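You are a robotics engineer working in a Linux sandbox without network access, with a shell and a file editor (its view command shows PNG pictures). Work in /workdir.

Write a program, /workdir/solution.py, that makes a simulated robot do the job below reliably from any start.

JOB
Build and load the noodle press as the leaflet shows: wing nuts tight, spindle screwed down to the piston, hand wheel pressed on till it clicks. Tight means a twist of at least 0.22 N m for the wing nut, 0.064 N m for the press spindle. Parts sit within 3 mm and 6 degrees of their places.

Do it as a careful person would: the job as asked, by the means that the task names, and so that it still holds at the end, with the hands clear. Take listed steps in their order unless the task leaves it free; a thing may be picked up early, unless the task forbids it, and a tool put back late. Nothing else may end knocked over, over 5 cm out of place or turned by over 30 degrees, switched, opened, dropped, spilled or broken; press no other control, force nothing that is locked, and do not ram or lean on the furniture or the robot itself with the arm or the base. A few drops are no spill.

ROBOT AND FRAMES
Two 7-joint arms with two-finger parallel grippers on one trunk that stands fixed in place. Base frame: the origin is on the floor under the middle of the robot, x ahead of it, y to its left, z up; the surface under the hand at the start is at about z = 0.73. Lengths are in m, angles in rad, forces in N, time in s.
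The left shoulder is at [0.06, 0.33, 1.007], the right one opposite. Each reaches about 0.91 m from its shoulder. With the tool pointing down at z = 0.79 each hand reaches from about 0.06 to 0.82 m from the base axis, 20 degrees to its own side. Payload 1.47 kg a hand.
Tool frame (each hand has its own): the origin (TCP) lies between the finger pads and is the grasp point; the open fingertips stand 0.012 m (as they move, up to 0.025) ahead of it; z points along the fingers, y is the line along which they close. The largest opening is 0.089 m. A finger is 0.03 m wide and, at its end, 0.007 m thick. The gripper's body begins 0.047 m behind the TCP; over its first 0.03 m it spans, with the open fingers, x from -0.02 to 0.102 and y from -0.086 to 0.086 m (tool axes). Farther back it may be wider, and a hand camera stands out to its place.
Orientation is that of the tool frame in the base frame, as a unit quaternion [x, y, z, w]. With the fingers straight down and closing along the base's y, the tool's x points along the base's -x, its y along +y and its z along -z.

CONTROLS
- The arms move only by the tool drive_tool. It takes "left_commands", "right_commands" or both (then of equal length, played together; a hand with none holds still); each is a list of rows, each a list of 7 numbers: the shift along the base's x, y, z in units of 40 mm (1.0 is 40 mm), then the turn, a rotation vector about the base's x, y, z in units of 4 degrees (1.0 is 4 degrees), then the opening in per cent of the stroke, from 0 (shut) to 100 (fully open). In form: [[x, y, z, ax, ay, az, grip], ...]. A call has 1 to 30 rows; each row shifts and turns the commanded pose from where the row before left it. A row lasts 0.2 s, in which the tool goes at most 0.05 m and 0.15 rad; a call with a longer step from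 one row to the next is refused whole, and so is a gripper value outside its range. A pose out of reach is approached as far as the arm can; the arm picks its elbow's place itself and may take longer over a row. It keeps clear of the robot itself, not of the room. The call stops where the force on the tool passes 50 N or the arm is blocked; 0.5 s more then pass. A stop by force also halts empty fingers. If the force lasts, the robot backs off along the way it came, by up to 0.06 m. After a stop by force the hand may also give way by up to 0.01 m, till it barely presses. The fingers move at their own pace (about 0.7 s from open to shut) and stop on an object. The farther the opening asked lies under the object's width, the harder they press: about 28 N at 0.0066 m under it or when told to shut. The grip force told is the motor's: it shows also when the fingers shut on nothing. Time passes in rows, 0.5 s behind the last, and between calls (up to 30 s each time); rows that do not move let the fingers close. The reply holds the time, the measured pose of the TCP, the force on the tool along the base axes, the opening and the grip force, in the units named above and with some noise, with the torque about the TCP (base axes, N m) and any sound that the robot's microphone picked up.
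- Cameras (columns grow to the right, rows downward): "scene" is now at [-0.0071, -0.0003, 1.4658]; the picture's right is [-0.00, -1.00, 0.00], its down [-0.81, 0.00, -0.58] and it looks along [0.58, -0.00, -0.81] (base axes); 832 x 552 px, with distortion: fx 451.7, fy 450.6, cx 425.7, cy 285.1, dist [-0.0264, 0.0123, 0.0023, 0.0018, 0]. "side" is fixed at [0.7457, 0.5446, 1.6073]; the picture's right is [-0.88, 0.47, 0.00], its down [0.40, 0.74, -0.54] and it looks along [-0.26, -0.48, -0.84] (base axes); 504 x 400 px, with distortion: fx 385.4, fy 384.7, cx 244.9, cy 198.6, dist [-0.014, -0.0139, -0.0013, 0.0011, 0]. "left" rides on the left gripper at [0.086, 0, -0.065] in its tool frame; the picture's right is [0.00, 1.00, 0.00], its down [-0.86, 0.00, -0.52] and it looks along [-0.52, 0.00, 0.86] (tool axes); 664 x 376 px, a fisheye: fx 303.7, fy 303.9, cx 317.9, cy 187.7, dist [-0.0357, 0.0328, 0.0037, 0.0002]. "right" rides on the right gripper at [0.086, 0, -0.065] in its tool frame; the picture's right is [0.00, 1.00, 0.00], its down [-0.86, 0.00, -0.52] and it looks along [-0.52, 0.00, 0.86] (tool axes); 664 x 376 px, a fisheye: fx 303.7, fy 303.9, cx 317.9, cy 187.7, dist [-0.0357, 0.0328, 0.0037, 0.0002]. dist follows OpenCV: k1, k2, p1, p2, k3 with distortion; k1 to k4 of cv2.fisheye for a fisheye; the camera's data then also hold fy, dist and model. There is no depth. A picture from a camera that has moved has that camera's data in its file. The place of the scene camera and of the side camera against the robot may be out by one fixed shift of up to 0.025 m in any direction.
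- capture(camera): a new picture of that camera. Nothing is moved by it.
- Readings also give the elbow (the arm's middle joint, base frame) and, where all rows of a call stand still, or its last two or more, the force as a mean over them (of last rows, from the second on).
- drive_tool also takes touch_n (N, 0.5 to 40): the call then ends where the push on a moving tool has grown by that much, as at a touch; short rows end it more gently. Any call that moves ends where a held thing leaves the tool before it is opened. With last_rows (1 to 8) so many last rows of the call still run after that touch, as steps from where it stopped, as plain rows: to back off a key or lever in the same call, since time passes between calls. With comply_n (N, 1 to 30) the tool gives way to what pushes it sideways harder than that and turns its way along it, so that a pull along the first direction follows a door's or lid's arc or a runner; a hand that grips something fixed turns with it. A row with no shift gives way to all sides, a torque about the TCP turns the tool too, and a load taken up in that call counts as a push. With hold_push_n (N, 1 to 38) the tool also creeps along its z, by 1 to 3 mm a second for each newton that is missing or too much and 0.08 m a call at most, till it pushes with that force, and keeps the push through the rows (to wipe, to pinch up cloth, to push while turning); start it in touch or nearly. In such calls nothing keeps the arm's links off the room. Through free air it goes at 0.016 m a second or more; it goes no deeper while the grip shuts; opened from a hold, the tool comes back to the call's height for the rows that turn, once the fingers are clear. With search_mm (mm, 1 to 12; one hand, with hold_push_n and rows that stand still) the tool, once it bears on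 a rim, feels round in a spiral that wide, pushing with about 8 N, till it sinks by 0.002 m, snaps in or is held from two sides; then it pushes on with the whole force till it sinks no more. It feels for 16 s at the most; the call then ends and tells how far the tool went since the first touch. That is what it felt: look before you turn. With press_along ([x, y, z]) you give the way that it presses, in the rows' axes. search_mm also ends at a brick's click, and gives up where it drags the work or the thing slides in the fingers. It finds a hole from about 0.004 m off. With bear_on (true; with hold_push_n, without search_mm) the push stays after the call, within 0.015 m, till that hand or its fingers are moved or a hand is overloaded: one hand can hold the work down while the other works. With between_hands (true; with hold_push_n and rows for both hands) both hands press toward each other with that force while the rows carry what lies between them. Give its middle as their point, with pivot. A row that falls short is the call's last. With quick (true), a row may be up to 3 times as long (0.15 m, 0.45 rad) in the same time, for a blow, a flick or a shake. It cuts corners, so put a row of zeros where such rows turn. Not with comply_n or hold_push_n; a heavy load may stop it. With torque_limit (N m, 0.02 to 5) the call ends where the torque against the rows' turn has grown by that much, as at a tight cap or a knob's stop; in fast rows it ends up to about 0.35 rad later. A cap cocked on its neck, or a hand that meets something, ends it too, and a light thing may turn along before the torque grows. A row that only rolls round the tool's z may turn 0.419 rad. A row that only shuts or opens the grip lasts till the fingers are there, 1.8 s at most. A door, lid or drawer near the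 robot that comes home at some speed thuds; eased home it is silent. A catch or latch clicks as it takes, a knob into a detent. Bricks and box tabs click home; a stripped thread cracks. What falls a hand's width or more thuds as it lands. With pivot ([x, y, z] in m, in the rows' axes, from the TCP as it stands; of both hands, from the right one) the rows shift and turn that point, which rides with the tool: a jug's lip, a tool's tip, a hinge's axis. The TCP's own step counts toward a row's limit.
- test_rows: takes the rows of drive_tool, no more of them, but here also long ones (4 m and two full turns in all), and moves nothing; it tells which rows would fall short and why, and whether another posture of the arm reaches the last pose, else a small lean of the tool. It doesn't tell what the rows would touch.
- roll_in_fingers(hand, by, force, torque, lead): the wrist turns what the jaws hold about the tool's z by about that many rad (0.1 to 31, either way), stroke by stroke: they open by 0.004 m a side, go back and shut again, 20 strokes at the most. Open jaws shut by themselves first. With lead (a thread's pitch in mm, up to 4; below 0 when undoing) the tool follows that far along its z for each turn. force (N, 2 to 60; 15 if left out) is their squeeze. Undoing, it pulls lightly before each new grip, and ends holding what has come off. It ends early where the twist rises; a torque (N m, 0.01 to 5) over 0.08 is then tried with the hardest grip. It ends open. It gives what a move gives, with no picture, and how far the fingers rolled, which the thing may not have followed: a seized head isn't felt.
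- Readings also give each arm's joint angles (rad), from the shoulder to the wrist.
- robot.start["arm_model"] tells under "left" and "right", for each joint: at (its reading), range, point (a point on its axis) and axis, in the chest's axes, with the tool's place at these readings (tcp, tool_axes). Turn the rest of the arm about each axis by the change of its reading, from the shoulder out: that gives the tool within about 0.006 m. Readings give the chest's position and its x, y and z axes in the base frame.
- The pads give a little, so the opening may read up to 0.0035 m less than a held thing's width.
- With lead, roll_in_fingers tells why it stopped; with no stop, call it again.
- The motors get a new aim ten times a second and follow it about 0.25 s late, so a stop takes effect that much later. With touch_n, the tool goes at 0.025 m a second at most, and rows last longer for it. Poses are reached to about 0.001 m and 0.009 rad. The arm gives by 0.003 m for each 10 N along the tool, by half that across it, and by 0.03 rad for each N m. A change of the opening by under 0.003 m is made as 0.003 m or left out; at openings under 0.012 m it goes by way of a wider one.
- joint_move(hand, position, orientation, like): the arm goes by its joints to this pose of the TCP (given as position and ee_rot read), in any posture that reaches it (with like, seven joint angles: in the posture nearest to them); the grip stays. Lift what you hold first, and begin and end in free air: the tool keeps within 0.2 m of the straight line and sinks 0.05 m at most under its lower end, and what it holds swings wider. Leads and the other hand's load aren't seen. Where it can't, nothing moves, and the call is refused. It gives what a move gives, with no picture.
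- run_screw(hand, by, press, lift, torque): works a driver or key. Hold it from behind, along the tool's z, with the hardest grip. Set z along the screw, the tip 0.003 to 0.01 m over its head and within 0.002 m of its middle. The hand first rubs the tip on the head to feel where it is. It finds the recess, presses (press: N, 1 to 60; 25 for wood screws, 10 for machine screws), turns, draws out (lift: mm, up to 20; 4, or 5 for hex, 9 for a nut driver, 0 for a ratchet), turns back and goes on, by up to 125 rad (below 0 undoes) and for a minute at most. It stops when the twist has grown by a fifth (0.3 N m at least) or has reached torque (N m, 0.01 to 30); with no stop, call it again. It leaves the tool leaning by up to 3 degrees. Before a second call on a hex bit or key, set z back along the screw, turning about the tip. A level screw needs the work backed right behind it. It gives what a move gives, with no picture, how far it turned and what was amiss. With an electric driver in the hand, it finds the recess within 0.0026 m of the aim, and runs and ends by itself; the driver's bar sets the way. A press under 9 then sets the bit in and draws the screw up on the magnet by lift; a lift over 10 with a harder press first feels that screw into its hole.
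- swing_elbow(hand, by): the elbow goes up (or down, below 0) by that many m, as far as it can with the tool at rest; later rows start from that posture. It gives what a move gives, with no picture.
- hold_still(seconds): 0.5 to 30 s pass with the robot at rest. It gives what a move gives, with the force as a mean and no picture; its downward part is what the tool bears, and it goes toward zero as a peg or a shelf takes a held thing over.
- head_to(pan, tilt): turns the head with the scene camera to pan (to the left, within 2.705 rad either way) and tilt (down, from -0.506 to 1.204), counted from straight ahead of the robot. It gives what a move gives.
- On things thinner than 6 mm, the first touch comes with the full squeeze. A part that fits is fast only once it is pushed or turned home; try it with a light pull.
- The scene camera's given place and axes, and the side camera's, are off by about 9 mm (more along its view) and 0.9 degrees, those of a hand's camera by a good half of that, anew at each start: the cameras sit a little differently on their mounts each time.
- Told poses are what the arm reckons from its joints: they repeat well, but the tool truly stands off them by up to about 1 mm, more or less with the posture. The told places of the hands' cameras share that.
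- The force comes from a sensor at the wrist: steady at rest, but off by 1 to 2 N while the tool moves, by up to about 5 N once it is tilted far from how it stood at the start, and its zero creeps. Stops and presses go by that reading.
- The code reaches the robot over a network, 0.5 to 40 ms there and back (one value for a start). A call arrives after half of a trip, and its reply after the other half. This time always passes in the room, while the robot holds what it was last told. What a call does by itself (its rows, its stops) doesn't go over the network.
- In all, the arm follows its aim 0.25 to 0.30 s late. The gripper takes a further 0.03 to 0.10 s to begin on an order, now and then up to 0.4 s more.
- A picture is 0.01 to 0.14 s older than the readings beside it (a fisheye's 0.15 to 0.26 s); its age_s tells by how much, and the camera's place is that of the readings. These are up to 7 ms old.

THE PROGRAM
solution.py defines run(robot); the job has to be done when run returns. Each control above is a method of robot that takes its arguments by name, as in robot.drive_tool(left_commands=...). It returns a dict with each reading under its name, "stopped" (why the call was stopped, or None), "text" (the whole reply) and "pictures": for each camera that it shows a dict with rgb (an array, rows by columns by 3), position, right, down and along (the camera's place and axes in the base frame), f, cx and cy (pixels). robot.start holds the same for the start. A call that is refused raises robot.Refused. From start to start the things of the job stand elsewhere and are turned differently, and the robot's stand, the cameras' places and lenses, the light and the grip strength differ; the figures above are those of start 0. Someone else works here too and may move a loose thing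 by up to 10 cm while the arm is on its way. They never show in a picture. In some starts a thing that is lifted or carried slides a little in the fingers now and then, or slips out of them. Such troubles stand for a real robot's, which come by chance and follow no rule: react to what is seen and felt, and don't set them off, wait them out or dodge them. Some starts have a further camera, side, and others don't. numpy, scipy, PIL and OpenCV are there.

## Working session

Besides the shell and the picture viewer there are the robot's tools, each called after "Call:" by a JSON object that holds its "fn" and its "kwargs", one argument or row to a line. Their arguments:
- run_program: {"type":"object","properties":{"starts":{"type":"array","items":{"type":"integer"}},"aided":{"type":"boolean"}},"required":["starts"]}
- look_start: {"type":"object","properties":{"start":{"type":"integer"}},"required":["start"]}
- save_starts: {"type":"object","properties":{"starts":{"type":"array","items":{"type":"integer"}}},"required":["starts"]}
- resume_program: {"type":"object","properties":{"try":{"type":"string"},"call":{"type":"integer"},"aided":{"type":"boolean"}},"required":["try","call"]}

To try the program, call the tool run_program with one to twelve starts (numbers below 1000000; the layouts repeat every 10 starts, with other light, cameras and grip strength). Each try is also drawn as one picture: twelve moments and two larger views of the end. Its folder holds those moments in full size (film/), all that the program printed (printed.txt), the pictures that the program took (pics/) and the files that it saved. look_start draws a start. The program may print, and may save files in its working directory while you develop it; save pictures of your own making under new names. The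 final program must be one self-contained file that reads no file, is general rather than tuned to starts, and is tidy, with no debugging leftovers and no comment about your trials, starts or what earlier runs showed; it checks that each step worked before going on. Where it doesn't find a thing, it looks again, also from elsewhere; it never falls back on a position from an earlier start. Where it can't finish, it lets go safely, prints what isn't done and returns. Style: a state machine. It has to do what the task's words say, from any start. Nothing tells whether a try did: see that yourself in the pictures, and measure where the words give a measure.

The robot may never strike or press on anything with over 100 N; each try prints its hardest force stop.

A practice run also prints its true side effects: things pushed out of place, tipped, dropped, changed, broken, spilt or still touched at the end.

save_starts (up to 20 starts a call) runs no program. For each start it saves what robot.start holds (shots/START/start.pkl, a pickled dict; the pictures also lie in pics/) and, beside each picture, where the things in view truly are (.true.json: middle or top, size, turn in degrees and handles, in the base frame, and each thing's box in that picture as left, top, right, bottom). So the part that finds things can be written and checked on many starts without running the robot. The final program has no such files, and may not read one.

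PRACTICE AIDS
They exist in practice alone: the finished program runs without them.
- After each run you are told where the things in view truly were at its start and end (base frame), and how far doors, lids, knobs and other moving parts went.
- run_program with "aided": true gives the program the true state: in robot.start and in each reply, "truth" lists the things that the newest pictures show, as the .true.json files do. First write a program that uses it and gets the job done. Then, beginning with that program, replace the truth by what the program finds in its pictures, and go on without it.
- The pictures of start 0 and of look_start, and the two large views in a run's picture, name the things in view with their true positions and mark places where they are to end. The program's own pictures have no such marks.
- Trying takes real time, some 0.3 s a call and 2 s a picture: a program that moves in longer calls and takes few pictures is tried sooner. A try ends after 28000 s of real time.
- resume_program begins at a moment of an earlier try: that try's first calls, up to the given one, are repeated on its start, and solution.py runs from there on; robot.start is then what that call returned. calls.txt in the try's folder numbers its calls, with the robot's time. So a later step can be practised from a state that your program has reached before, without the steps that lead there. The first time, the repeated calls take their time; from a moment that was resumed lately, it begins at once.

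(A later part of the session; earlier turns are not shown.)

```bash
cd /workdir && cat src/00_head.py src/10_geometry.py src/20_parts.py
```

```text
"""Builds and loads the noodle press as its leaflet shows."""

import functools
import itertools
from dataclasses import dataclass, field, replace

import cv2
import numpy as np
from scipy.optimize import least_squares
from scipy.spatial import cKDTree
from scipy.spatial.transform import Rotation

# ---------------------------------------------------------------- geometry

UP = np.array([0.0, 0.0, 1.0])
SKIN_STEP = 0.004
EDGE_STEP = 0.003
GRAZE = 0.0003
RANDOM = np.random.default_rng(0)


def frame(position=(0, 0, 0), rotation=None):
    pose = np.eye(4)
    pose[:3, 3] = position
    if rotation is not None:
        pose[:3, :3] = rotation
    return pose


def turn(axes, *degrees):
    return frame(rotation=Rotation.from_euler(axes, np.squeeze(degrees), degrees=True).as_matrix())


def standing(x, y, z, yaw=0.0):
    return frame((x, y, z)) @ turn("z", yaw)


def carry(pose, points):
    return np.asarray(points) @ pose[:3, :3].T + pose[:3, 3]


def shifted(pose, shift):
    return frame(shift) @ pose


def twisted(pose, twist):
    """The pose shifted by twist[:3] and turned about its own origin by twist[3:]."""
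    return frame(pose[:3, 3] + twist[:3], Rotation.from_rotvec(twist[3:]).as_matrix() @ pose[:3, :3])


def yaw_of(pose):
    """Heading of the x axis in degrees, taken from the y axis so that a lean does not disturb it."""
    return np.degrees(np.arctan2(-pose[0, 1], pose[1, 1]))


def tilt_of(pose):
    return np.degrees(np.arccos(np.clip(pose[2, 2], -1, 1)))


def gap(a, b):
    return float(np.linalg.norm(a[:3, 3] - b[:3, 3]))


def wrapped(degrees, period=360.0):
    return (degrees + period / 2) % period - period / 2


def spaced(low, high, step):
    return np.linspace(low, high, max(2, int(np.ceil(abs(high - low) / step)) + 1))


def grid(*axes):
    return np.stack(np.meshgrid(*axes, indexing="ij"), -1).reshape(-1, len(axes))


def noise(*size):
    return RANDOM.standard_normal(size)


def segment(a, b):
    """Points inside the line from a to b, each with the line's direction."""
    a, b = np.asarray(a, float), np.asarray(b, float)
    length = np.linalg.norm(b - a)
    count = max(1, int(length / EDGE_STEP))
    along = (np.arange(count)[:, None] + 0.5) / count
    return np.hstack([a + along * (b - a), np.tile((b - a) / length, (count, 1))])


class Tube:
    """An upright cylinder with an optional bore."""

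    def __init__(self, colour, outer, inner, low, high, x=0.0, y=0.0, drawn=True):
        self.colour, self.outer, self.inner, self.low, self.high = colour, outer, inner, low, high
        self.centre, self.drawn = np.array([x, y, 0.0]), drawn

    def circle(self, radius, z, step):
        count = max(16, int(2 * np.pi * radius / step))
        angle = np.arange(count) * 2 * np.pi / count
        cos, sin = np.cos(angle), np.sin(angle)
        return np.column_stack([self.centre[0] + radius * cos, self.centre[1] + radius * sin, z + 0 * cos,
                                -sin, cos, 0 * cos])

    def edges(self):
        radii = [self.outer, self.inner] if self.inner else [self.outer]
        return np.vstack([self.circle(r, z, EDGE_STEP) for r in radii for z in (self.low, self.high)])

    def patches(self):
        """Small convex pieces that make up the solid, each by its corners."""
        rims = np.stack([self.circle(r, z, np.inf)[:, :3] for r in (self.outer, self.inner) for z in (self.low, self.high)], 1)
        return np.hstack([rims, np.roll(rims, 1, 0)])

    def outline(self, eye):
        away = eye[:2] - self.centre[:2]
        distance = np.linalg.norm(away)
        if distance < 1.5 * self.outer:
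            return []
        angles = np.arctan2(away[1], away[0]) + np.arccos(self.outer / distance) * np.array([-1, 1])
        feet = [self.centre + self.outer * np.array([np.cos(a), np.sin(a), 0]) for a in angles]
        return [segment(foot + self.low * UP, foot + self.high * UP) for foot in feet]

    def skin(self):
        walls = [(r, z) for r in (self.outer, self.inner) if r for z in spaced(self.low, self.high, SKIN_STEP)]
        ends = [(r, z) for r in spaced(self.inner, self.outer, SKIN_STEP) for z in (self.low, self.high)]
        return np.vstack([self.circle(r, z, SKIN_STEP)[:, :3] for r, z in sorted(set(walls + ends))])

    def distance(self, points):
        """How far the points are at least outside the solid; below zero inside it."""
        radius = np.linalg.norm(points[:, :2] - self.centre[:2], axis=1)
        bore = self.inner - radius if self.inner else radius - self.outer
        return np.max([radius - self.outer, bore, self.low - points[:, 2], points[:, 2] - self.high], 0)

    def blocks(self, start, ray):
        start = start - self.centre
        a = (ray[:, :2] ** 2).sum(1) + 1e-12
        b = (start[:, :2] * ray[:, :2]).sum(1)
        c = (start[:, :2] ** 2).sum(1)

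        def within(radius):
            root = np.sqrt(np.maximum(b * b - a * (c - radius * radius), 0))
            return (-b - root) / a, (-b + root) / a

        ends = (np.array([[self.low + GRAZE], [self.high - GRAZE]]) - start[:, 2]) / (ray[:, 2] + 1e-12)
        enter, leave = within(self.outer - GRAZE)
        enter = np.maximum(np.maximum(enter, ends.min(0)), 0)
        leave = np.minimum(np.minimum(leave, ends.max(0)), 1)
        if not self.inner:
            return leave > enter
        bore_in, bore_out = within(self.inner + GRAZE)
        return (leave > enter) & ((enter < bore_in) | (leave > bore_out))


class Prism:
    """A convex outline in the x-z plane, drawn out along y."""

    def __init__(self, colour, corners, y_low, y_high, drawn=True):
        self.colour, self.drawn = colour, drawn
        self.sides = (min(y_low, y_high), max(y_low, y_high))
        self.corners = np.array(corners, float)
        self.spans = list(zip(self.corners, np.roll(self.corners, -1, 0)))
        planes = [[0, -1, 0, self.sides[0]], [0, 1, 0, -self.sides[1]]]
        for a, b in self.spans:
            normal = np.array([b[1] - a[1], a[0] - b[0]]) / np.linalg.norm(b - a)
            normal *= np.sign(normal @ (a - self.corners.mean(0)))
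            planes.append([normal[0], 0, normal[1], -normal @ a])
        self.planes = np.array(planes)
        self.vertices = np.array([(x, y, z) for x, z in corners for y in self.sides])

    def edges(self):
        lines = [segment((a[0], y, a[1]), (b[0], y, b[1])) for a, b in self.spans for y in self.sides]
        return np.vstack(lines + [segment((x, self.sides[0], z), (x, self.sides[1], z)) for x, z in self.corners])

    def patches(self):
        return self.edges()[None, :, :3]

    def outline(self, eye):
        return []

    def skin(self):
        low, high = self.corners.min(0), self.corners.max(0)
        ends = grid(spaced(low[0], high[0], SKIN_STEP), self.sides, spaced(low[1], high[1], SKIN_STEP))
        rim = np.vstack([a + spaced(0, 1, SKIN_STEP / np.linalg.norm(b - a))[1:, None] * (b - a) for a, b in self.spans])
        walls = [np.insert(rim, 1, y, axis=1) for y in spaced(*self.sides, SKIN_STEP)[1:-1]]
        return np.vstack([ends[self.distance(ends) < 1e-6], *walls])

    def distance(self, points):
        return (self.planes[:, :3] @ points.T + self.planes[:, 3:]).max(0)

    def blocks(self, start, ray):
        speed = ray @ self.planes[:, :3].T + 1e-12
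        cross = -(start @ self.planes[:, :3].T + self.planes[:, 3] + GRAZE) / speed
        return np.where(speed > 0, cross, 1).min(1) > np.where(speed < 0, cross, 0).max(1)


def box(colour, xs, ys, zs, drawn=True):
    return Prism(colour, [(xs[0], zs[0]), (xs[1], zs[0]), (xs[1], zs[1]), (xs[0], zs[1])], *ys, drawn)


class Shape:
    """A rigid union of solids, with the edges that a camera can see on it and points all over its surface."""

    def __init__(self, *solids):
        self.solids = solids
        skins = [solid.skin() for solid in solids]
        skins = [skin[~self.buried(skin, solid, -1e-4)] for solid, skin in zip(solids, skins)]
        self.skin = np.vstack(skins)
        self.colours = np.concatenate([[solid.colour] * len(skin) for solid, skin in zip(solids, skins)])
        self.low, self.high = self.skin.min(0), self.skin.max(0)
        self.middle = (self.low + self.high) / 2
        self.radius = np.linalg.norm(self.skin - self.middle, axis=1).max()
        self.round = all(isinstance(solid, Tube) for solid in solids)

    def fixed_edges(self):
        return np.vstack([self.exposed(solid, solid.edges()) for solid in self.solids if solid.drawn])

    def halo(self):
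        """Points in the air close around the shape."""
        points = grid(*[spaced(low - 0.007, high + 0.007, 0.003) for low, high in zip(self.low, self.high)])
        return points[self.holds(points, 0.007) & ~self.holds(points, 0.003)]

    def buried(self, points, own, margin):
        return np.any([np.zeros(len(points), bool)] + [s.distance(points) < margin for s in self.solids if s is not own], 0)

    def exposed(self, solid, edges):
        return edges[~self.buried(edges[:, :3], solid, 1e-4)]

    def edges(self, eye):
        outlines = [self.exposed(s, line) for s in self.solids if s.drawn for line in s.outline(eye)]
        return np.vstack([self.fixed_edges, *outlines])

    def holds(self, points, margin=0.0):
        return self.buried(points, None, margin)

    def hides(self, pose, points, eye):
        """Which of the points this shape, standing at the pose, hides from the eye."""
        rays = eye - points
        to_middle = carry(pose, self.middle) - points
        along = np.clip((to_middle * rays).sum(1) / (rays * rays).sum(1), 0, 1)
        near = np.linalg.norm(to_middle - along[:, None] * rays, axis=1) < self.radius
        if near.any():
            start, ray = carry(np.linalg.inv(pose), points[near]), rays[near] @ pose[:3, :3]
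            near[near] = np.any([solid.blocks(start, ray) for solid in self.solids], 0)
        return near


# ---------------------------------------------------------------- the parts and the hand

TABLE = 0.730
PLATE = 0.014
RING_TOP = PLATE + 0.004
ROD_X, ROD_Y, ROD_TOP = 0.095, 0.013, 0.176
DIE_X, DIE_Y = 0.0885, -0.0315
EYE = 0.012
RIB = 0.024
SIDES = (-1, 1)


def die(colour):
    return Shape(Tube(colour, 0.026, 0.0213, 0.012, 0.024), Tube(colour, 0.0205, 0.017, 0, 0.0119),
                 Tube(colour, 0.0212, 0.017, 0.012, 0.014, drawn=False), Tube(colour, 0.017, 0, 0, 0.003, drawn=False))


def cross_piece(outer, inner, height):
    """The yoke or the bridge: a middle ring with a bar and an eye on either side."""
    bars = [box("steel", (side * (outer - 0.004), side * 0.086), (-0.0105, 0.0105), (0, EYE)) for side in SIDES]
    eyes = [Tube("steel", 0.0147, 0.005, 0, EYE, x=side * ROD_X) for side in SIDES]
    return Shape(Tube("steel", outer, inner, 0, height), *bars, *eyes)


def wing(side):
    corners = [(0.008, 0.001), (0.020, 0.009), (0.021, 0.0215), (0.012, 0.0215), (0.008, 0.010)]
    return Prism("brass", [(side * x, z) for x, z in corners], -0.002, 0.002)


SHAPES = {
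    "base": Shape(Tube("green", 0.0425, 0.0395, PLATE, RING_TOP - 0.001, y=ROD_Y),
                  box("green", (-0.125, 0.125), (-0.065, 0.065), (0, PLATE - 0.002)),
                  box("green", (-0.123, 0.123), (-0.063, 0.063), (0.001, PLATE), drawn=False),
                  *[Tube("green", 0.0252, 0.022, PLATE, RING_TOP, side * DIE_X, DIE_Y) for side in SIDES],
                  *[Tube("chrome", 0.004, 0, PLATE, ROD_TOP, side * ROD_X, ROD_Y) for side in SIDES]),
    "rod": Shape(Tube("chrome", 0.004, 0, PLATE, ROD_TOP)),
    "stand": Shape(Tube("beech", 0.018, 0.0067, 0.012, 0.041, x=0.045),
                   box("beech", (-0.085, 0.085), (-0.035, 0.035), (0, 0.012)),
                   box("beech", (-0.046, -0.034), (-0.028, 0.028), (0.012, RIB))),
    "bowl": Shape(Tube("blue", 0.045, 0.042, 0.026, 0.029), Tube("white", 0.043, 0.040, 0.016, 0.0259, drawn=False),
                  Tube("white", 0.040, 0.037, 0.003, 0.016, drawn=False), Tube("white", 0.037, 0, 0, 0.003, drawn=False)),
    "sieve": Shape(Tube("bamboo", 0.0295, 0.0265, 0, 0.038), Tube("bamboo", 0.0264, 0, 0.001, 0.003, drawn=False)),
    "short pillar": Shape(Tube("walnut", 0.0123, 0.005, 0, 0.050)),
    "long pillar": Shape(Tube("walnut", 0.0123, 0.005, 0, 0.070)),
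    "yoke": cross_piece(0.0293, 0.0217, EYE),
    "bridge": cross_piece(0.016, 0.0065, 0.020),
    "brass die": die("brass"),
    "copper die": die("copper"),
    "black die": die("black"),
    "seal": Shape(Tube("red", 0.020, 0.017, 0, 0.004)),
    "barrel": Shape(Tube("brass", 0.020, 0.0173, 0, 0.050)),
    "dough": Shape(Tube("white", 0.016, 0, 0, 0.048)),
    "piston": Shape(Tube("walnut", 0.0165, 0, 0, 0.024)),
    "wing nut": Shape(Tube("brass", 0.009, 0.0043, 0, 0.010), wing(-1), wing(1)),
    "spindle": Shape(Tube("chrome", 0.014, 0, 0.0521, 0.064), Tube("chrome", 0.005, 0, 0, 0.016),
                     Tube("chrome", 0.006, 0, 0.016, 0.052), Tube("chrome", 0.0048, 0, 0.0641, 0.075)),
    "wheel": Shape(Tube("red", 0.029, 0.022, 0, 0.013), Tube("red", 0.0116, 0.0053, 0, 0.014),
                   Tube("red", 0.0219, 0.0117, 0.001, 0.008, drawn=False)),
    "leaflet": Shape(Prism("white", [(0, 0), (0.165, 0), (0.165, 0.286)], -0.212, 0.212)),
}

# Brightness, red over green and green over blue of each material, as logarithms against the table's: middle and spread.
TINTS = {
    "table": ((-0.2, 0.01, 0.02), (0.5, 0.05, 0.09)),
    "side table": ((-0.3, -0.40, -0.10), (0.5, 0.10, 0.10)),
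    "brass": ((-0.70, 0.15, 0.65), (0.6, 0.12, 0.28)),
    "copper": ((-0.90, 0.52, 0.23), (0.6, 0.18, 0.20)),
    "black": ((-1.20, -0.10, -0.26), (0.6, 0.08, 0.12)),
    "steel": ((-0.25, -0.10, -0.24), (0.6, 0.05, 0.08)),
    "chrome": ((-0.35, -0.08, -0.17), (0.6, 0.05, 0.09)),
    "white": ((0.00, -0.07, -0.17), (0.4, 0.04, 0.06)),
    "blue": ((-0.30, -0.11, -0.33), (0.5, 0.06, 0.12)),
    "walnut": ((-0.65, 0.24, 0.13), (0.5, 0.08, 0.12)),
    "red": ((-0.85, 0.75, -0.08), (0.5, 0.30, 0.18)),
    "bamboo": ((-0.70, 0.08, 0.16), (0.4, 0.05, 0.10)),
    "beech": ((-0.30, 0.14, 0.10), (0.4, 0.07, 0.10)),
    "green": ((-0.90, -0.32, -0.14), (0.5, 0.08, 0.10)),
}


def likeness(tint, colour):
    middle, spread = TINTS[colour]
    return np.exp((tint - np.float32(middle)) ** 2 @ (-0.5 / np.float32(spread) ** 2))


@dataclass(eq=False)
class Thing:
    kind: str
    pose: np.ndarray
    score: float = 0.0
    missing: bool = False

    @property
    def shape(self):
        return SHAPES[self.kind]

    @property
    def middle(self):
        return carry(self.pose, self.shape.middle)

    @property
    def skin(self):
        return carry(self.pose, self.shape.skin)

    def holds(self, points, margin=0.0):
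        return self.shape.holds(carry(np.linalg.inv(self.pose), points), margin)


FULL_OPENING = 0.089
FINGERS = [4, 5, 8, 9]


def fingertip(opening):
    """How far the fingertips stand ahead of the TCP: the fingers swing on links."""
    return np.sqrt(0.055 ** 2 - (opening / 2 - 0.009) ** 2) - 0.0296


@functools.cache
def hand_shape(opening_mm):
    half, tip = opening_mm / 2000, fingertip(opening_mm / 1000)
    knuckle = np.interp(half, (0, 0.0155, 0.029, 0.0445), (0.055, 0.068, 0.077, 0.087))
    solids = [Prism("dark", [(-0.022, -0.047), (0.022, -0.047), (0.038, -0.14), (0.038, -0.17), (-0.038, -0.17),
                             (-0.038, -0.14)], -0.053, 0.053),
              box("dark", (-0.058, -0.028), (-0.018, 0.018), (-0.135, -0.087)),
              Prism("dark", [(0.076, -0.076), (0.098, -0.063), (0.113, -0.088), (0.091, -0.101)], -0.014, 0.014),
              Prism("dark", [(0.036, -0.116), (0.082, -0.089), (0.088, -0.098), (0.038, -0.129)], -0.006, 0.006)]
    for side in SIDES:
        solids += [box("dark", (-0.015, 0.015), (side * half, side * (half + 0.007)), (tip - 0.008, tip)),
                   box("dark", (-0.016, 0.016), (side * half, side * (half + 0.013)), (tip - 0.045, tip - 0.008)),
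                   box("dark", (-0.015, 0.015), (side * half, side * (half + 0.026)), (tip - 0.066, tip - 0.042)),
                   box("dark", (-0.009, 0.009), (side * (half + 0.02), side * knuckle), (tip - 0.092, tip - 0.056))]
    return Shape(*solids)
```

```bash
cd /workdir && cat src/30_view.py src/40_mount.py
```

```text
# ---------------------------------------------------------------- pictures

SHADES = np.float32([[1 / 3, 1 / 3, 1 / 3], [1, -1, 0], [0, 1, -1]])


def sampled(image, pixels):
    flat = pixels.reshape(-1, 2).astype(np.float32)
    padded = np.resize(flat, (-(-len(flat) // 1024), 1024, 2))
    values = cv2.remap(image, padded, None, cv2.INTER_LINEAR, borderMode=cv2.BORDER_REPLICATE)
    return values.reshape(-1, *image.shape[2:])[:len(flat)].reshape(*pixels.shape[:-1], *image.shape[2:]).astype(np.float32)


def as_bytes(*shares):
    return (255 * np.dstack(shares) + 0.5).astype(np.uint8)


class View:
    """One picture of a hand camera, with the hand's pose and opening when it was taken."""

    def __init__(self, picture, tool, opening, mount):
        axes = np.column_stack([picture["right"], picture["down"], picture["along"]])
        self.told = frame(picture["position"], Rotation.from_matrix(axes).as_matrix())
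        self.pose = self.told @ mount
        self.tool, self.opening = tool, opening
        self.focal = np.array([picture["f"], picture["fy"]])
        self.centre = np.array([picture["cx"], picture["cy"]])
        self.lens = np.r_[np.asarray(picture["dist"])[::-1], 1.0]
        self.rgb = np.asarray(picture["rgb"])
        smooth = cv2.GaussianBlur(self.rgb.astype(np.float32), (0, 0), 0.8)
        dx, dy = (cv2.Sobel(smooth, cv2.CV_32F, *order, scale=1 / 8) for order in ((1, 0), (0, 1)))
        tensor = np.dstack([(dx * dx).sum(2), (dx * dy).sum(2), (dy * dy).sum(2), (0.025 * (smooth.mean(2) + 40)) ** 2])
        self.tensor = (tensor * np.minimum(8, 32000 / (tensor[..., 0] + tensor[..., 2] + 1))[..., None]).round().astype(np.int16)
        self.smooth = smooth.round().astype(np.uint8)
        self.open_sky = self.unmasked()

    @property
    def eye(self):
        return self.pose[:3, 3]

    def table(self):
        """The colour of the bare table in this picture."""
        pixels = self.project(grid(spaced(0.25, 0.78, 0.008), spaced(-0.4, 0.45, 0.008), [TABLE]))
        colours = sampled(self.smooth, pixels[self.covers(pixels)])
        wooden = (colours[:, 0] > 1.1 * colours[:, 2]) & (colours[:, 0] > colours[:, 1]) & (colours[:, 1] > 60)
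        return np.median(colours[wooden], 0) if wooden.sum() > 50 else np.array([165.0, 148.0, 115.0])

    def tint(self, colours):
        """For each colour: its brightness, red over green and green over blue, as logarithms against the table's."""
        return np.log((colours + np.float32(8)) / np.float32(self.table + 8)) @ SHADES.T

    def outline(self, things, wanted=lambda solid: True):
        """1 where the wanted solids of the things lie in the picture."""
        mask = np.zeros(self.rgb.shape[:2], np.uint8)
        for thing in things:
            for solid in filter(wanted, thing.shape.solids):
                pixels = self.project(carry(thing.pose, solid.patches))
                for spot in pixels.round().astype(np.int32):
                    cv2.fillConvexPoly(mask, cv2.convexHull(spot), 1)
        return cv2.dilate(mask, np.ones((5, 5)))

    def hide(self, thing):
        self.open_sky = self.open_sky * (1 - self.outline([thing]))

    def project(self, points):
        eye, axes, lens, focal, centre = (values.astype(points.dtype) for values in
                                          (self.eye, self.pose[:3, :3], self.lens, self.focal, self.centre))
        local = (points - eye) @ axes
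        across = np.hypot(local[..., 0], local[..., 1]) + 1e-12
        angle = np.minimum(np.arctan2(across, local[..., 2]), 1.5)
        return local[..., :2] * (angle * np.polyval(lens, angle * angle) / across)[..., None] * focal + centre

    def rays(self, pixels):
        """Unit directions in the camera's own axes."""
        flat = (pixels - self.centre) / self.focal
        bent = np.linalg.norm(flat, axis=1) + 1e-12
        angle = bent
        for _ in range(8):
            angle = bent / np.polyval(self.lens, angle * angle)
        return np.column_stack([flat * (np.sin(angle) / bent)[:, None], np.cos(angle)])

    def unmasked(self):
        """1 where the picture shows the room, 0 on the fingers and outside the lens's circle."""
        mask = np.zeros(self.rgb.shape[:2], np.uint8)
        cv2.circle(mask, tuple(int(c) for c in self.centre), int(1.03 * self.focal[0]), 1, -1)
        mask[:2] = mask[-2:] = mask[:, :2] = mask[:, -2:] = 0
        for solid in hand_shape(round(1000 * self.opening)).solids[4:]:
            outline = cv2.convexHull(self.project(carry(self.tool, solid.edges()[:, :3])).astype(np.int32))
            cv2.fillConvexPoly(mask, outline, 0)
        return cv2.erode(mask, np.ones((5, 5)))

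    def covers(self, pixels):
        return sampled(self.open_sky, pixels) > 0.5

    def nearness(self, points, distance):
        """A weight for each point: 1 up to the distance from the camera, falling quickly beyond."""
        away = points - np.float32(self.eye)
        return np.minimum(distance ** 2 / np.einsum("...i,...i", away, away), 1) ** 2


class Edges:
    """The visible edges of a shape in one view, each with the picture's edges that lie across it."""

    def __init__(self, view, shape, pose, others, reach, held=False):
        local = shape.edges(carry(np.linalg.inv(pose), view.eye))
        points, tangents = carry(pose, local[:, :3]), local[:, 3:] @ pose[:3, :3].T
        pixels = view.project(points)
        along = view.project(points + 1e-4 * tangents) - pixels
        scale = np.linalg.norm(view.focal) / np.sqrt(2) / np.linalg.norm(points - view.eye, axis=1)
        length = np.linalg.norm(along, axis=1)
        seen = (length > 0.25e-4 * scale) & (view.covers(pixels) | held)
        blockers = [(shape, pose), *others] + [(hand_shape(round(1000 * view.opening)), view.tool)] * held
        for blocker, where in blockers:
            seen[seen] = ~blocker.hides(where, points[seen], view.eye - 0.03 * (view.eye - pose[:3, 3]))
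        self.view, self.points, self.pixels, self.scale = view, points[seen], pixels[seen], scale[seen]
        self.normals = along[seen, ::-1] * (1, -1) / length[seen, None]
        moved = np.stack([view.project(self.points + 1e-4 * axis) - self.pixels for axis in np.eye(3)], 1)
        self.slopes = (moved * self.normals[:, None]).sum(2) / 1e-4
        self.offsets, self.weights = self.crossings(int(reach * scale.max()) + 4) if seen.any() else [np.zeros((0, 6))] * 2

    def crossings(self, span):
        """Offsets (pixels) and weights of the six clearest picture edges along each normal."""
        steps = np.arange(-span, span + 1)
        xx, xy, yy, noise = np.moveaxis(
            sampled(self.view.tensor, self.pixels[:, None] + steps[:, None] * self.normals[:, None]), 2, 0)
        nx, ny = self.normals[:, :1], self.normals[:, 1:]
        energy = np.maximum(xx * nx * nx + 2 * xy * nx * ny + yy * ny * ny, 0)
        clarity = np.maximum(2 * energy - xx - yy, 0) / (xx + yy + 3 * noise)
        before, here, after = (np.sqrt(energy[:, k:len(steps) - 2 + k]) for k in range(3))
        weights = clarity[:, 1:-1] * ((here > before) & (here >= after))
        offsets = steps[1:-1] + np.clip(0.5 * (after - before) / np.maximum(2 * here - before - after, 1e-6), -0.5, 0.5)
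        best = np.argsort(-weights, axis=1)[:, :6]
        return np.take_along_axis(offsets, best, 1), np.take_along_axis(weights, best, 1)

    def jacobian(self, origin):
        """How each edge moves across itself, in pixels, as the shape shifts and turns about the origin."""
        return np.hstack([self.slopes, np.cross(self.points - origin, self.slopes)])


def agreement(offsets, weights, moves, blur):
    return weights * np.exp(-0.5 * ((offsets - moves[..., None]) / blur) ** 2)


def aligned(jacobian, offsets, weights, start, stiffness, blurs):
    """The parameters that lay the model's edges on the picture's, by soft matching with a shrinking blur."""
    step = start
    for blur in blurs:
        match = agreement(offsets, weights, jacobian @ step, blur)
        total = match.sum(1)
        target, trust = (match * offsets).sum(1) / (total + 1e-9), total / (total + 0.15)
        step = np.linalg.solve(jacobian.T @ (jacobian * trust[:, None]) + np.diag(stiffness), jacobian.T @ (trust * target))
    return step


ON_TABLE = np.eye(6)[[0, 1, 5]]
SLIDING = np.eye(6)[:2]
UPRIGHT = np.eye(6)[[0, 1, 2, 5]]
FREE = np.eye(6)


def fit(shape, pose, views, freedoms, reach, others=(), held=False):
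    """The pose, within reach of the given one, whose edges match the views best, and the share that match."""
    score, turning = 0.0, np.abs(freedoms[:, 3:]).sum(1) > 0
    for scan in (reach, 0.0015, 0.0):
        edges = [Edges(view, shape, pose, others, scan, held) for view in views]
        offsets, weights = np.vstack([e.offsets for e in edges]), np.vstack([e.weights for e in edges])
        if len(offsets) < 12:
            return pose, 0.0
        jacobian = np.vstack([e.jacobian(pose[:3, 3]) for e in edges]) @ freedoms.T
        step = np.zeros(len(freedoms))
        if scan > 0.0015:
            pitch = max(0.0007, scan / 8)
            trials = grid(*[spaced(-scan, scan, pitch)] * 2)
            few = slice(None, None, 1 + len(offsets) // 400)
            blur = max(1.0, 0.6 * pitch * np.concatenate([e.scale for e in edges]).mean())
            trials = np.pad(trials, ((0, 0), (0, len(freedoms) - 2)))
            spread = np.where(turning, scan / shape.radius, scan) / 2
            for narrowing in (1.0, 0.5, 0.25, 0.0) if len(freedoms) > 2 else (0.0,):
                scores = agreement(offsets[few], weights[few], trials @ jacobian[few].T, blur).max(2).mean(1)
                leaders = trials[np.argsort(-scores)[:10]]
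                trials = np.vstack([leaders, np.repeat(leaders, 25, 0) + narrowing * spread * noise(250, len(freedoms))])
            step = leaders[0]
        stiffness = np.where(turning, 1 / 0.1 ** 2, 1 / 0.003 ** 2)
        step = aligned(jacobian, offsets, weights, step, stiffness, [2.0] * 4 + [1.4] * 4 + [1.0] * 5 if scan else [0.9] * 5)
        pose = twisted(pose, step @ freedoms)
        score = float(agreement(offsets, weights, jacobian @ step, 1.0).max(1).mean())
    return pose, score


# ---------------------------------------------------------------- how a camera sits on its mount

def matched_rays(views):
    """For each spot that two views both show: the two views' numbers and their rays toward it."""
    sift = cv2.SIFT_create(contrastThreshold=0.02, enable_precise_upscale=True)
    found = [sift.detectAndCompute(cv2.cvtColor(v.rgb, cv2.COLOR_RGB2GRAY), v.open_sky) for v in views]
    rays = [view.rays(cv2.KeyPoint_convert(spots)) for view, (spots, _) in zip(views, found)]
    pairs = [(i, j, rays[i][best.queryIdx], rays[j][best.trainIdx])
             for i, j in itertools.combinations(range(len(views)), 2)
             for best, second in cv2.BFMatcher().knnMatch(found[i][1], found[j][1], k=2)
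             if best.distance < 0.75 * second.distance]
    return [np.array(column) for column in zip(*pairs)]


def mount_from(views):
    """The correction to the camera's told pose that makes the rays of its views meet."""
    first, second, first_rays, second_rays = matched_rays(views)
    told = np.array([view.told for view in views])

    def misses(twist):
        poses = told @ twisted(np.eye(4), twist)
        a = np.einsum("nij,nj->ni", poses[first, :3, :3], first_rays)
        b = np.einsum("nij,nj->ni", poses[second, :3, :3], second_rays)
        between = poses[second, :3, 3] - poses[first, :3, 3]
        spread = np.sqrt((np.cross(a, between) ** 2 + np.cross(b, between) ** 2).sum(1))
        return views[0].focal[0] * (np.cross(a, b) * between).sum(1) / spread

    twist = np.zeros(6)
    for gate, scale in ((25, 3), (5, 1), (2.5, 0.5)):
        kept = np.abs(misses(twist)) < gate
        twist = least_squares(lambda x: misses(x)[kept], twist, loss="cauchy", f_scale=scale, x_scale=1e-3).x
    return twisted(np.eye(4), twist)


def landmarks(views):
    """The points of the room on which two views agree."""
    first, second, first_rays, second_rays = matched_rays(views)
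    poses = np.array([view.pose for view in views])
    a = np.einsum("nij,nj->ni", poses[first, :3, :3], first_rays)
    b = np.einsum("nij,nj->ni", poses[second, :3, :3], second_rays)
    between, normal = poses[second, :3, 3] - poses[first, :3, 3], np.cross(a, b)
    sine = np.linalg.norm(normal, axis=1) + 1e-9
    depth = (np.cross(between, b) * normal).sum(1) / sine ** 2
    good = (np.abs((between * normal).sum(1)) < 0.002 * sine) & (depth > 0) & (sine > 0.17)
    return (poses[first, :3, 3] + depth[:, None] * a)[good]


def find_leaflet(views):
    """The leaflet is the sloping plane that holds the most landmarks."""
    points = landmarks(views)
    points = points[(points[:, 2] > TABLE + 0.025) & (np.abs(points[:, 1]) < 0.42)]
    samples = points[RANDOM.integers(len(points), size=(300, 3))]
    normals = np.cross(samples[:, 1] - samples[:, 0], samples[:, 2] - samples[:, 0])
    normals /= np.linalg.norm(normals, axis=1, keepdims=True) + 1e-12
    near = np.abs(points @ normals.T - (samples[:, 0] * normals).sum(1)) < 0.002
    points = points[near[:, (near.sum(0) * (np.abs(normals[:, 2]) > 0.2)).argmax()]]
    points = points[cKDTree(points).query(points, 12)[0][:, -1] < 0.025]
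    middle = points.mean(0)
    normal = np.linalg.svd(points - middle, full_matrices=False)[2][2]
    normal *= np.sign(normal[0])
    pose = standing(middle[0], middle[1], TABLE, np.degrees(np.arctan2(normal[1], normal[0])))
    across = (points - middle) @ pose[:3, 1]
    foot = (middle[2] - TABLE) * normal[2] / np.linalg.norm(normal[:2])
    return Thing("leaflet", pose @ frame((foot, (across.min() + across.max()) / 2, 0)))
```

```bash
cd /workdir && cat src/50_find.py
```

```text
# ---------------------------------------------------------------- finding things

CHART_STEP = 0.0015
WORK_AREA = ((0.24, 0.96), (-0.54, 0.54))


class Chart:
    """Where the views agree on edges in level planes over an area, and the circles that these edges form."""

    def __init__(self, views, area):
        self.views, self.area = views, area
        self.xs, self.ys = (np.arange(*span, CHART_STEP) for span in area)
        self.planes = {}

    def plane(self, height):
        """Each edge as a complex number: its clearness, at twice the angle of its normal."""
        level = round(height / 0.002)
        if level not in self.planes:
            self.planes[level] = np.vstack([self.strip(self.xs[first:first + 120], level * 0.002)
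                                            for first in range(0, len(self.xs), 120)])
        return self.planes[level]

    def strip(self, xs, height):
        points = grid(xs, self.ys, [height]).reshape(len(xs), len(self.ys), 3).astype(np.float32)
        total, weights = 0, 0.05
        for view in self.views:
            pixels = view.project(points)
            flat = sampled(view.smooth, pixels)
            dx, dy = (cv2.Sobel(flat, cv2.CV_32F, *order, scale=1 / 8) for order in ((0, 1), (1, 0)))
            xx, xy, yy = (np.einsum("ijk,ijk->ij", a, b) for a, b in ((dx, dx), (dx, dy), (dy, dy)))
            noise = (0.025 * (flat.sum(2) / 3 + 40)) ** 2
            weight = view.covers(pixels) * view.nearness(points, 0.25)
            total, weights = total + weight * (xx - yy + 2j * xy) / (xx + yy + 3 * noise), weights + weight
        return total / weights

    def circles(self, tube, floor, count):
        """The likeliest places of the tube's top face."""
        plane = self.plane(floor + tube.high)
        span = int(tube.outer / CHART_STEP) + 3
        offsets = (np.arange(-span, span + 1)[:, None] + 1j * np.arange(-span, span + 1)) * CHART_STEP
        band = sum(np.exp(-0.5 * ((abs(offsets) - r) / (0.5 * CHART_STEP)) ** 2) for r in (tube.outer, tube.inner) if r)
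        kernel = band / band.sum() * np.exp(2j * np.angle(offsets))
        response = sum(cv2.filter2D(part(plane), -1, part(kernel)) for part in (np.real, np.imag))
        peaks = np.argwhere(response == cv2.dilate(response, np.ones((9, 9))))
        peaks = peaks[np.argsort(-response[tuple(peaks.T)])[:count]]
        return [np.array([self.xs[i], self.ys[j], floor]) for i, j in peaks]

    def headings(self, shape, place):
        """The shape with its first solid at the place, turned so that its top edges fit best."""
        poses = [standing(*place, yaw) @ frame(-shape.solids[0].centre) for yaw in np.arange(0, 360, 1.0)]
        edges = shape.fixed_edges[(shape.fixed_edges[:, 5] == 0) & (abs(shape.fixed_edges[:, 2] - EYE) < 0.003)]
        plane = self.plane(place[2] + EYE)

        def likeness(pose):
            i, j = np.round((carry(pose, edges[:, :3])[:, :2] - (self.xs[0], self.ys[0])) / CHART_STEP).astype(int).T
            tangents = edges[:, 3:] @ pose[:2, :3].T @ (1, 1j)
            return -np.real(plane[i.clip(0, len(self.xs) - 1), j.clip(0, len(self.ys) - 1)] * tangents.conj() ** 2).sum()

        return max(poses, key=likeness)


def best_views(views, thing, count=6):
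    points = thing.skin[::17]
    seeing = [view for view in views if view.covers(view.project(points)).mean() > 0.15]
    return sorted(seeing, key=lambda view: np.linalg.norm(view.eye - thing.middle))[:count]


def colour_match(thing, views, others=()):
    """How well the thing's main colour is shown where it is thought to be, from 0 to 1."""
    shape, colour = thing.shape, thing.shape.solids[0].colour
    points = thing.skin[shape.colours == colour]
    points = points[::1 + len(points) // 400]
    shown = []
    for view in views:
        pixels = view.project(points)
        seen = view.covers(pixels)
        for blocker in (thing, *others):
            seen[seen] = ~blocker.shape.hides(blocker.pose, points[seen], view.eye)
        shown.extend(view.tint(sampled(view.smooth, pixels)[seen]))
    return float(likeness(np.median(shown, 0), colour)) if len(shown) > 5 else 0.0


class Tinge:
    """Where the views show one colour that the known things do not account for."""

    def __init__(self, views, colour, known):
        def alike(solid):
            return likeness(np.array(TINTS[solid.colour][0]), colour) > 0.1

        self.views = views
        self.maps = [as_bytes(likeness(view.tint(view.smooth), colour) * open_sky, open_sky)
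                     for view in views for open_sky in [view.open_sky * (1 - view.outline(known, alike))]]

    def at(self, points):
        points, total = np.float32(points), np.tile(np.float32((0, 0.03)), (len(points), 1))
        for view, shown in zip(self.views, self.maps):
            total += view.nearness(points, 0.3)[:, None] * sampled(shown, view.project(points)) / 255
        return (total[:, 0] / total[:, 1]) ** 2

    def spots(self, area, count):
        """The middles of the clearest small patches of the colour."""
        axes = [np.arange(*span, 0.004) for span in area] + [TABLE + np.array([0.01, 0.025, 0.04])]
        points = grid(*axes).reshape(*map(len, axes), 3)
        tinge = self.at(points.reshape(-1, 3)).reshape(points.shape[:3])
        contrast = cv2.GaussianBlur(tinge, (0, 0), 1.5) - 1.5 * cv2.GaussianBlur(tinge, (0, 0), 8)
        best = contrast.max(2)
        peaks = np.argwhere(best == cv2.dilate(best, np.ones((11, 11))))
        return [points[i, j, 0] for i, j in peaks[np.argsort(-best[tuple(peaks.T)])[:count]]]

    def pose_near(self, shape, spot, upright):
        """The pose near the spot in which the shape is filled with the colour and the air around it is not."""
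        span, step = shape.radius + 0.03, 0.002
        axes = [np.arange(c - span, c + span, step) for c in spot[:2]] + [np.arange(TABLE - step, TABLE + 0.08, step)]
        volume = self.at(grid(*axes)).reshape(*map(len, axes))
        inside, around = (RANDOM.permutation(points)[:80] - shape.middle for points in (shape.skin, shape.halo))
        probes, signs = np.vstack([0.85 * inside, around]), np.r_[np.ones(len(inside)), -0.6 * np.ones(len(around))]
        free = np.array([0, 0, 1.0]) if upright else np.ones(3)
        turns = Rotation.from_rotvec(3 * free * noise(4000, 3))
        places = spot + shape.radius / 3 * noise(4000, 3)
        for spread in (0.005, 0.003, 0.002, 0.001, 0.0):
            points = np.float32(probes) @ np.float32(turns.inv().as_matrix())
            resting = TABLE - points[:, :len(inside), 2].min(1) / 0.85
            places[:, 2] = TABLE + shape.middle[2] if upright else np.maximum(places[:, 2], resting)
            points += (places - [axis[0] for axis in axes])[:, None]
            cells = [(points[..., k] / step + 0.5).astype(np.int16).clip(0, len(axes[k]) - 1) for k in range(3)]
            scores = volume[tuple(cells)] @ signs
            leaders = np.argsort(-scores)[:60]
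            kin = np.repeat(leaders, 25)
            turns = Rotation.from_rotvec(spread / shape.radius * 1.5 * free * noise(len(kin), 3)) * turns[kin]
            places = places[kin] + spread * noise(len(kin), 3)
        return frame(places[0], turns[0].as_matrix()) @ frame(-shape.middle)


def fitted(thing, views, known, reach, freedoms=None):
    """The thing at the pose near its own that the views bear out best, with a score for edges and colour together."""
    if freedoms is None:
        freedoms = FREE if tilt_of(thing.pose) > 5 or thing.kind == "spindle" else SLIDING if thing.shape.round else ON_TABLE
    others = [other for other in known if other is not thing and other.kind != "leaflet"]
    views = best_views(views, thing)
    if not views:
        return replace(thing, score=0.0)
    pose, score = fit(thing.shape, thing.pose, views, freedoms, reach, [(other.shape, other.pose) for other in others])
    moved = replace(thing, pose=pose)
    moved.score = score * min(1.0, 2 * colour_match(moved, views, others)) ** 0.5
    return moved


def plausible(thing, known):
    """Whether the thing would rest on something, without sharing its room with the table or with a known thing."""
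    skin = thing.skin
    near = [other for other in known if np.linalg.norm(other.middle - thing.middle) < other.shape.radius + thing.shape.radius]
    rests = abs(skin[:, 2].min() - TABLE) < 0.004 or skin[:, 2].min() > TABLE and any(o.holds(skin, 0.003).any() for o in near)
    return rests and not any(o.holds(skin, -0.0015).mean() > 0.04 or o.holds(skin, 0.001).mean() > 0.4 for o in near)


def by_rims(kind, chart, known):
    """Upright candidates, from the circles of their top faces."""
    shape = SHAPES[kind]
    floors = [TABLE, TABLE + RIB] if kind == "seal" else [TABLE]
    places = [place for floor in floors for place in chart.circles(shape.solids[0], floor, 14 if kind == "base" else 9)]
    poses = [frame(place) if shape.round else chart.headings(shape, place) for place in places]
    return [fitted(Thing(kind, pose), chart.views, known, 0.003) for pose in poses]


def by_colour(kind, views, area, known, upright):
    """Candidates from patches of the thing's colour, upright or lying any way."""
    shape = SHAPES[kind]
    tinge = Tinge(views, shape.solids[0].colour, known)
    found = [fitted(Thing(kind, tinge.pose_near(shape, spot, upright)), views, known, 0.005, None if upright else FREE)
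             for spot in tinge.spots(area, 6)]
    for height, angle in [] if upright else 2 * list(itertools.product((0.8, 0.3), (-0.8, -0.5, -0.25, 0.25, 0.5, 0.8))):
        best = max(found, key=lambda thing: thing.score + 0.15 * plausible(thing, known))
        level = np.cross(UP, best.pose[:3, 2]) + 0.05 * noise(3)
        hinge = frame(carry(best.pose, height * shape.high[2] * UP))
        pose = twisted(hinge, np.r_[0, 0, 0, angle * level / np.linalg.norm(level)]) @ np.linalg.inv(hinge) @ best.pose
        found.append(fitted(Thing(kind, pose), views, known, 0.005, FREE))
    return found


def find(kind, count, chart, known):
    """Up to so many things of the kind in the chart's area, besides the known ones."""
    ways = [lambda: by_rims(kind, chart, known),
            lambda: by_colour(kind, chart.views, chart.area, known, True),
            lambda: by_colour(kind, chart.views, chart.area, known, False)]
    found = []
    for way in ways[{"wing nut": 1, "dough": 1, "spindle": 2}.get(kind, 0):]:
        for thing in sorted(way() if len(found) < count else [], key=lambda thing: -thing.score):
            if len(found) < count and thing.score > sure(kind) and plausible(thing, known + found):
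                found.append(thing)
    return found


def sure(kind):
    """The score from which a thing counts as seen."""
    return 0.25 if kind in ("dough", "spindle", "wing nut") else 0.36


def find_clutter(views, known):
    """Points on the edges of things that are not part of the job: no view shows them empty, most show an edge."""
    maps = []
    for view in views:
        tint = view.tint(view.smooth)
        bare = np.maximum(likeness(tint, "table"), likeness(tint, "side table")) > 0.15
        empty = np.maximum(cv2.erode(bare.astype(np.uint8), np.ones((5, 5))), view.outline(known))
        edged = view.tensor[..., 0] + view.tensor[..., 2] > 4 * view.tensor[..., 3]
        maps.append(np.dstack([empty, edged, np.ones_like(empty)]) * view.open_sky[..., None])
    found = []
    for height in TABLE + np.arange(0.008, 0.14, 0.004):
        points = np.float32(grid(spaced(0.28, 0.92, 0.004), spaced(-0.62, 0.62, 0.004), [height]))
        votes = np.zeros((len(points), 2), np.float32)
        for view, shown in zip(views, maps):
            if len(points):
                shown = sampled(shown, view.project(points))
                points, votes = points[shown[:, 0] < 0.5], (votes + shown[:, 1:])[shown[:, 0] < 0.5]
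        found.append(points[(votes[:, 1] > 3.5) & (votes[:, 0] > 0.85 * votes[:, 1])])
    return np.vstack(found)
```

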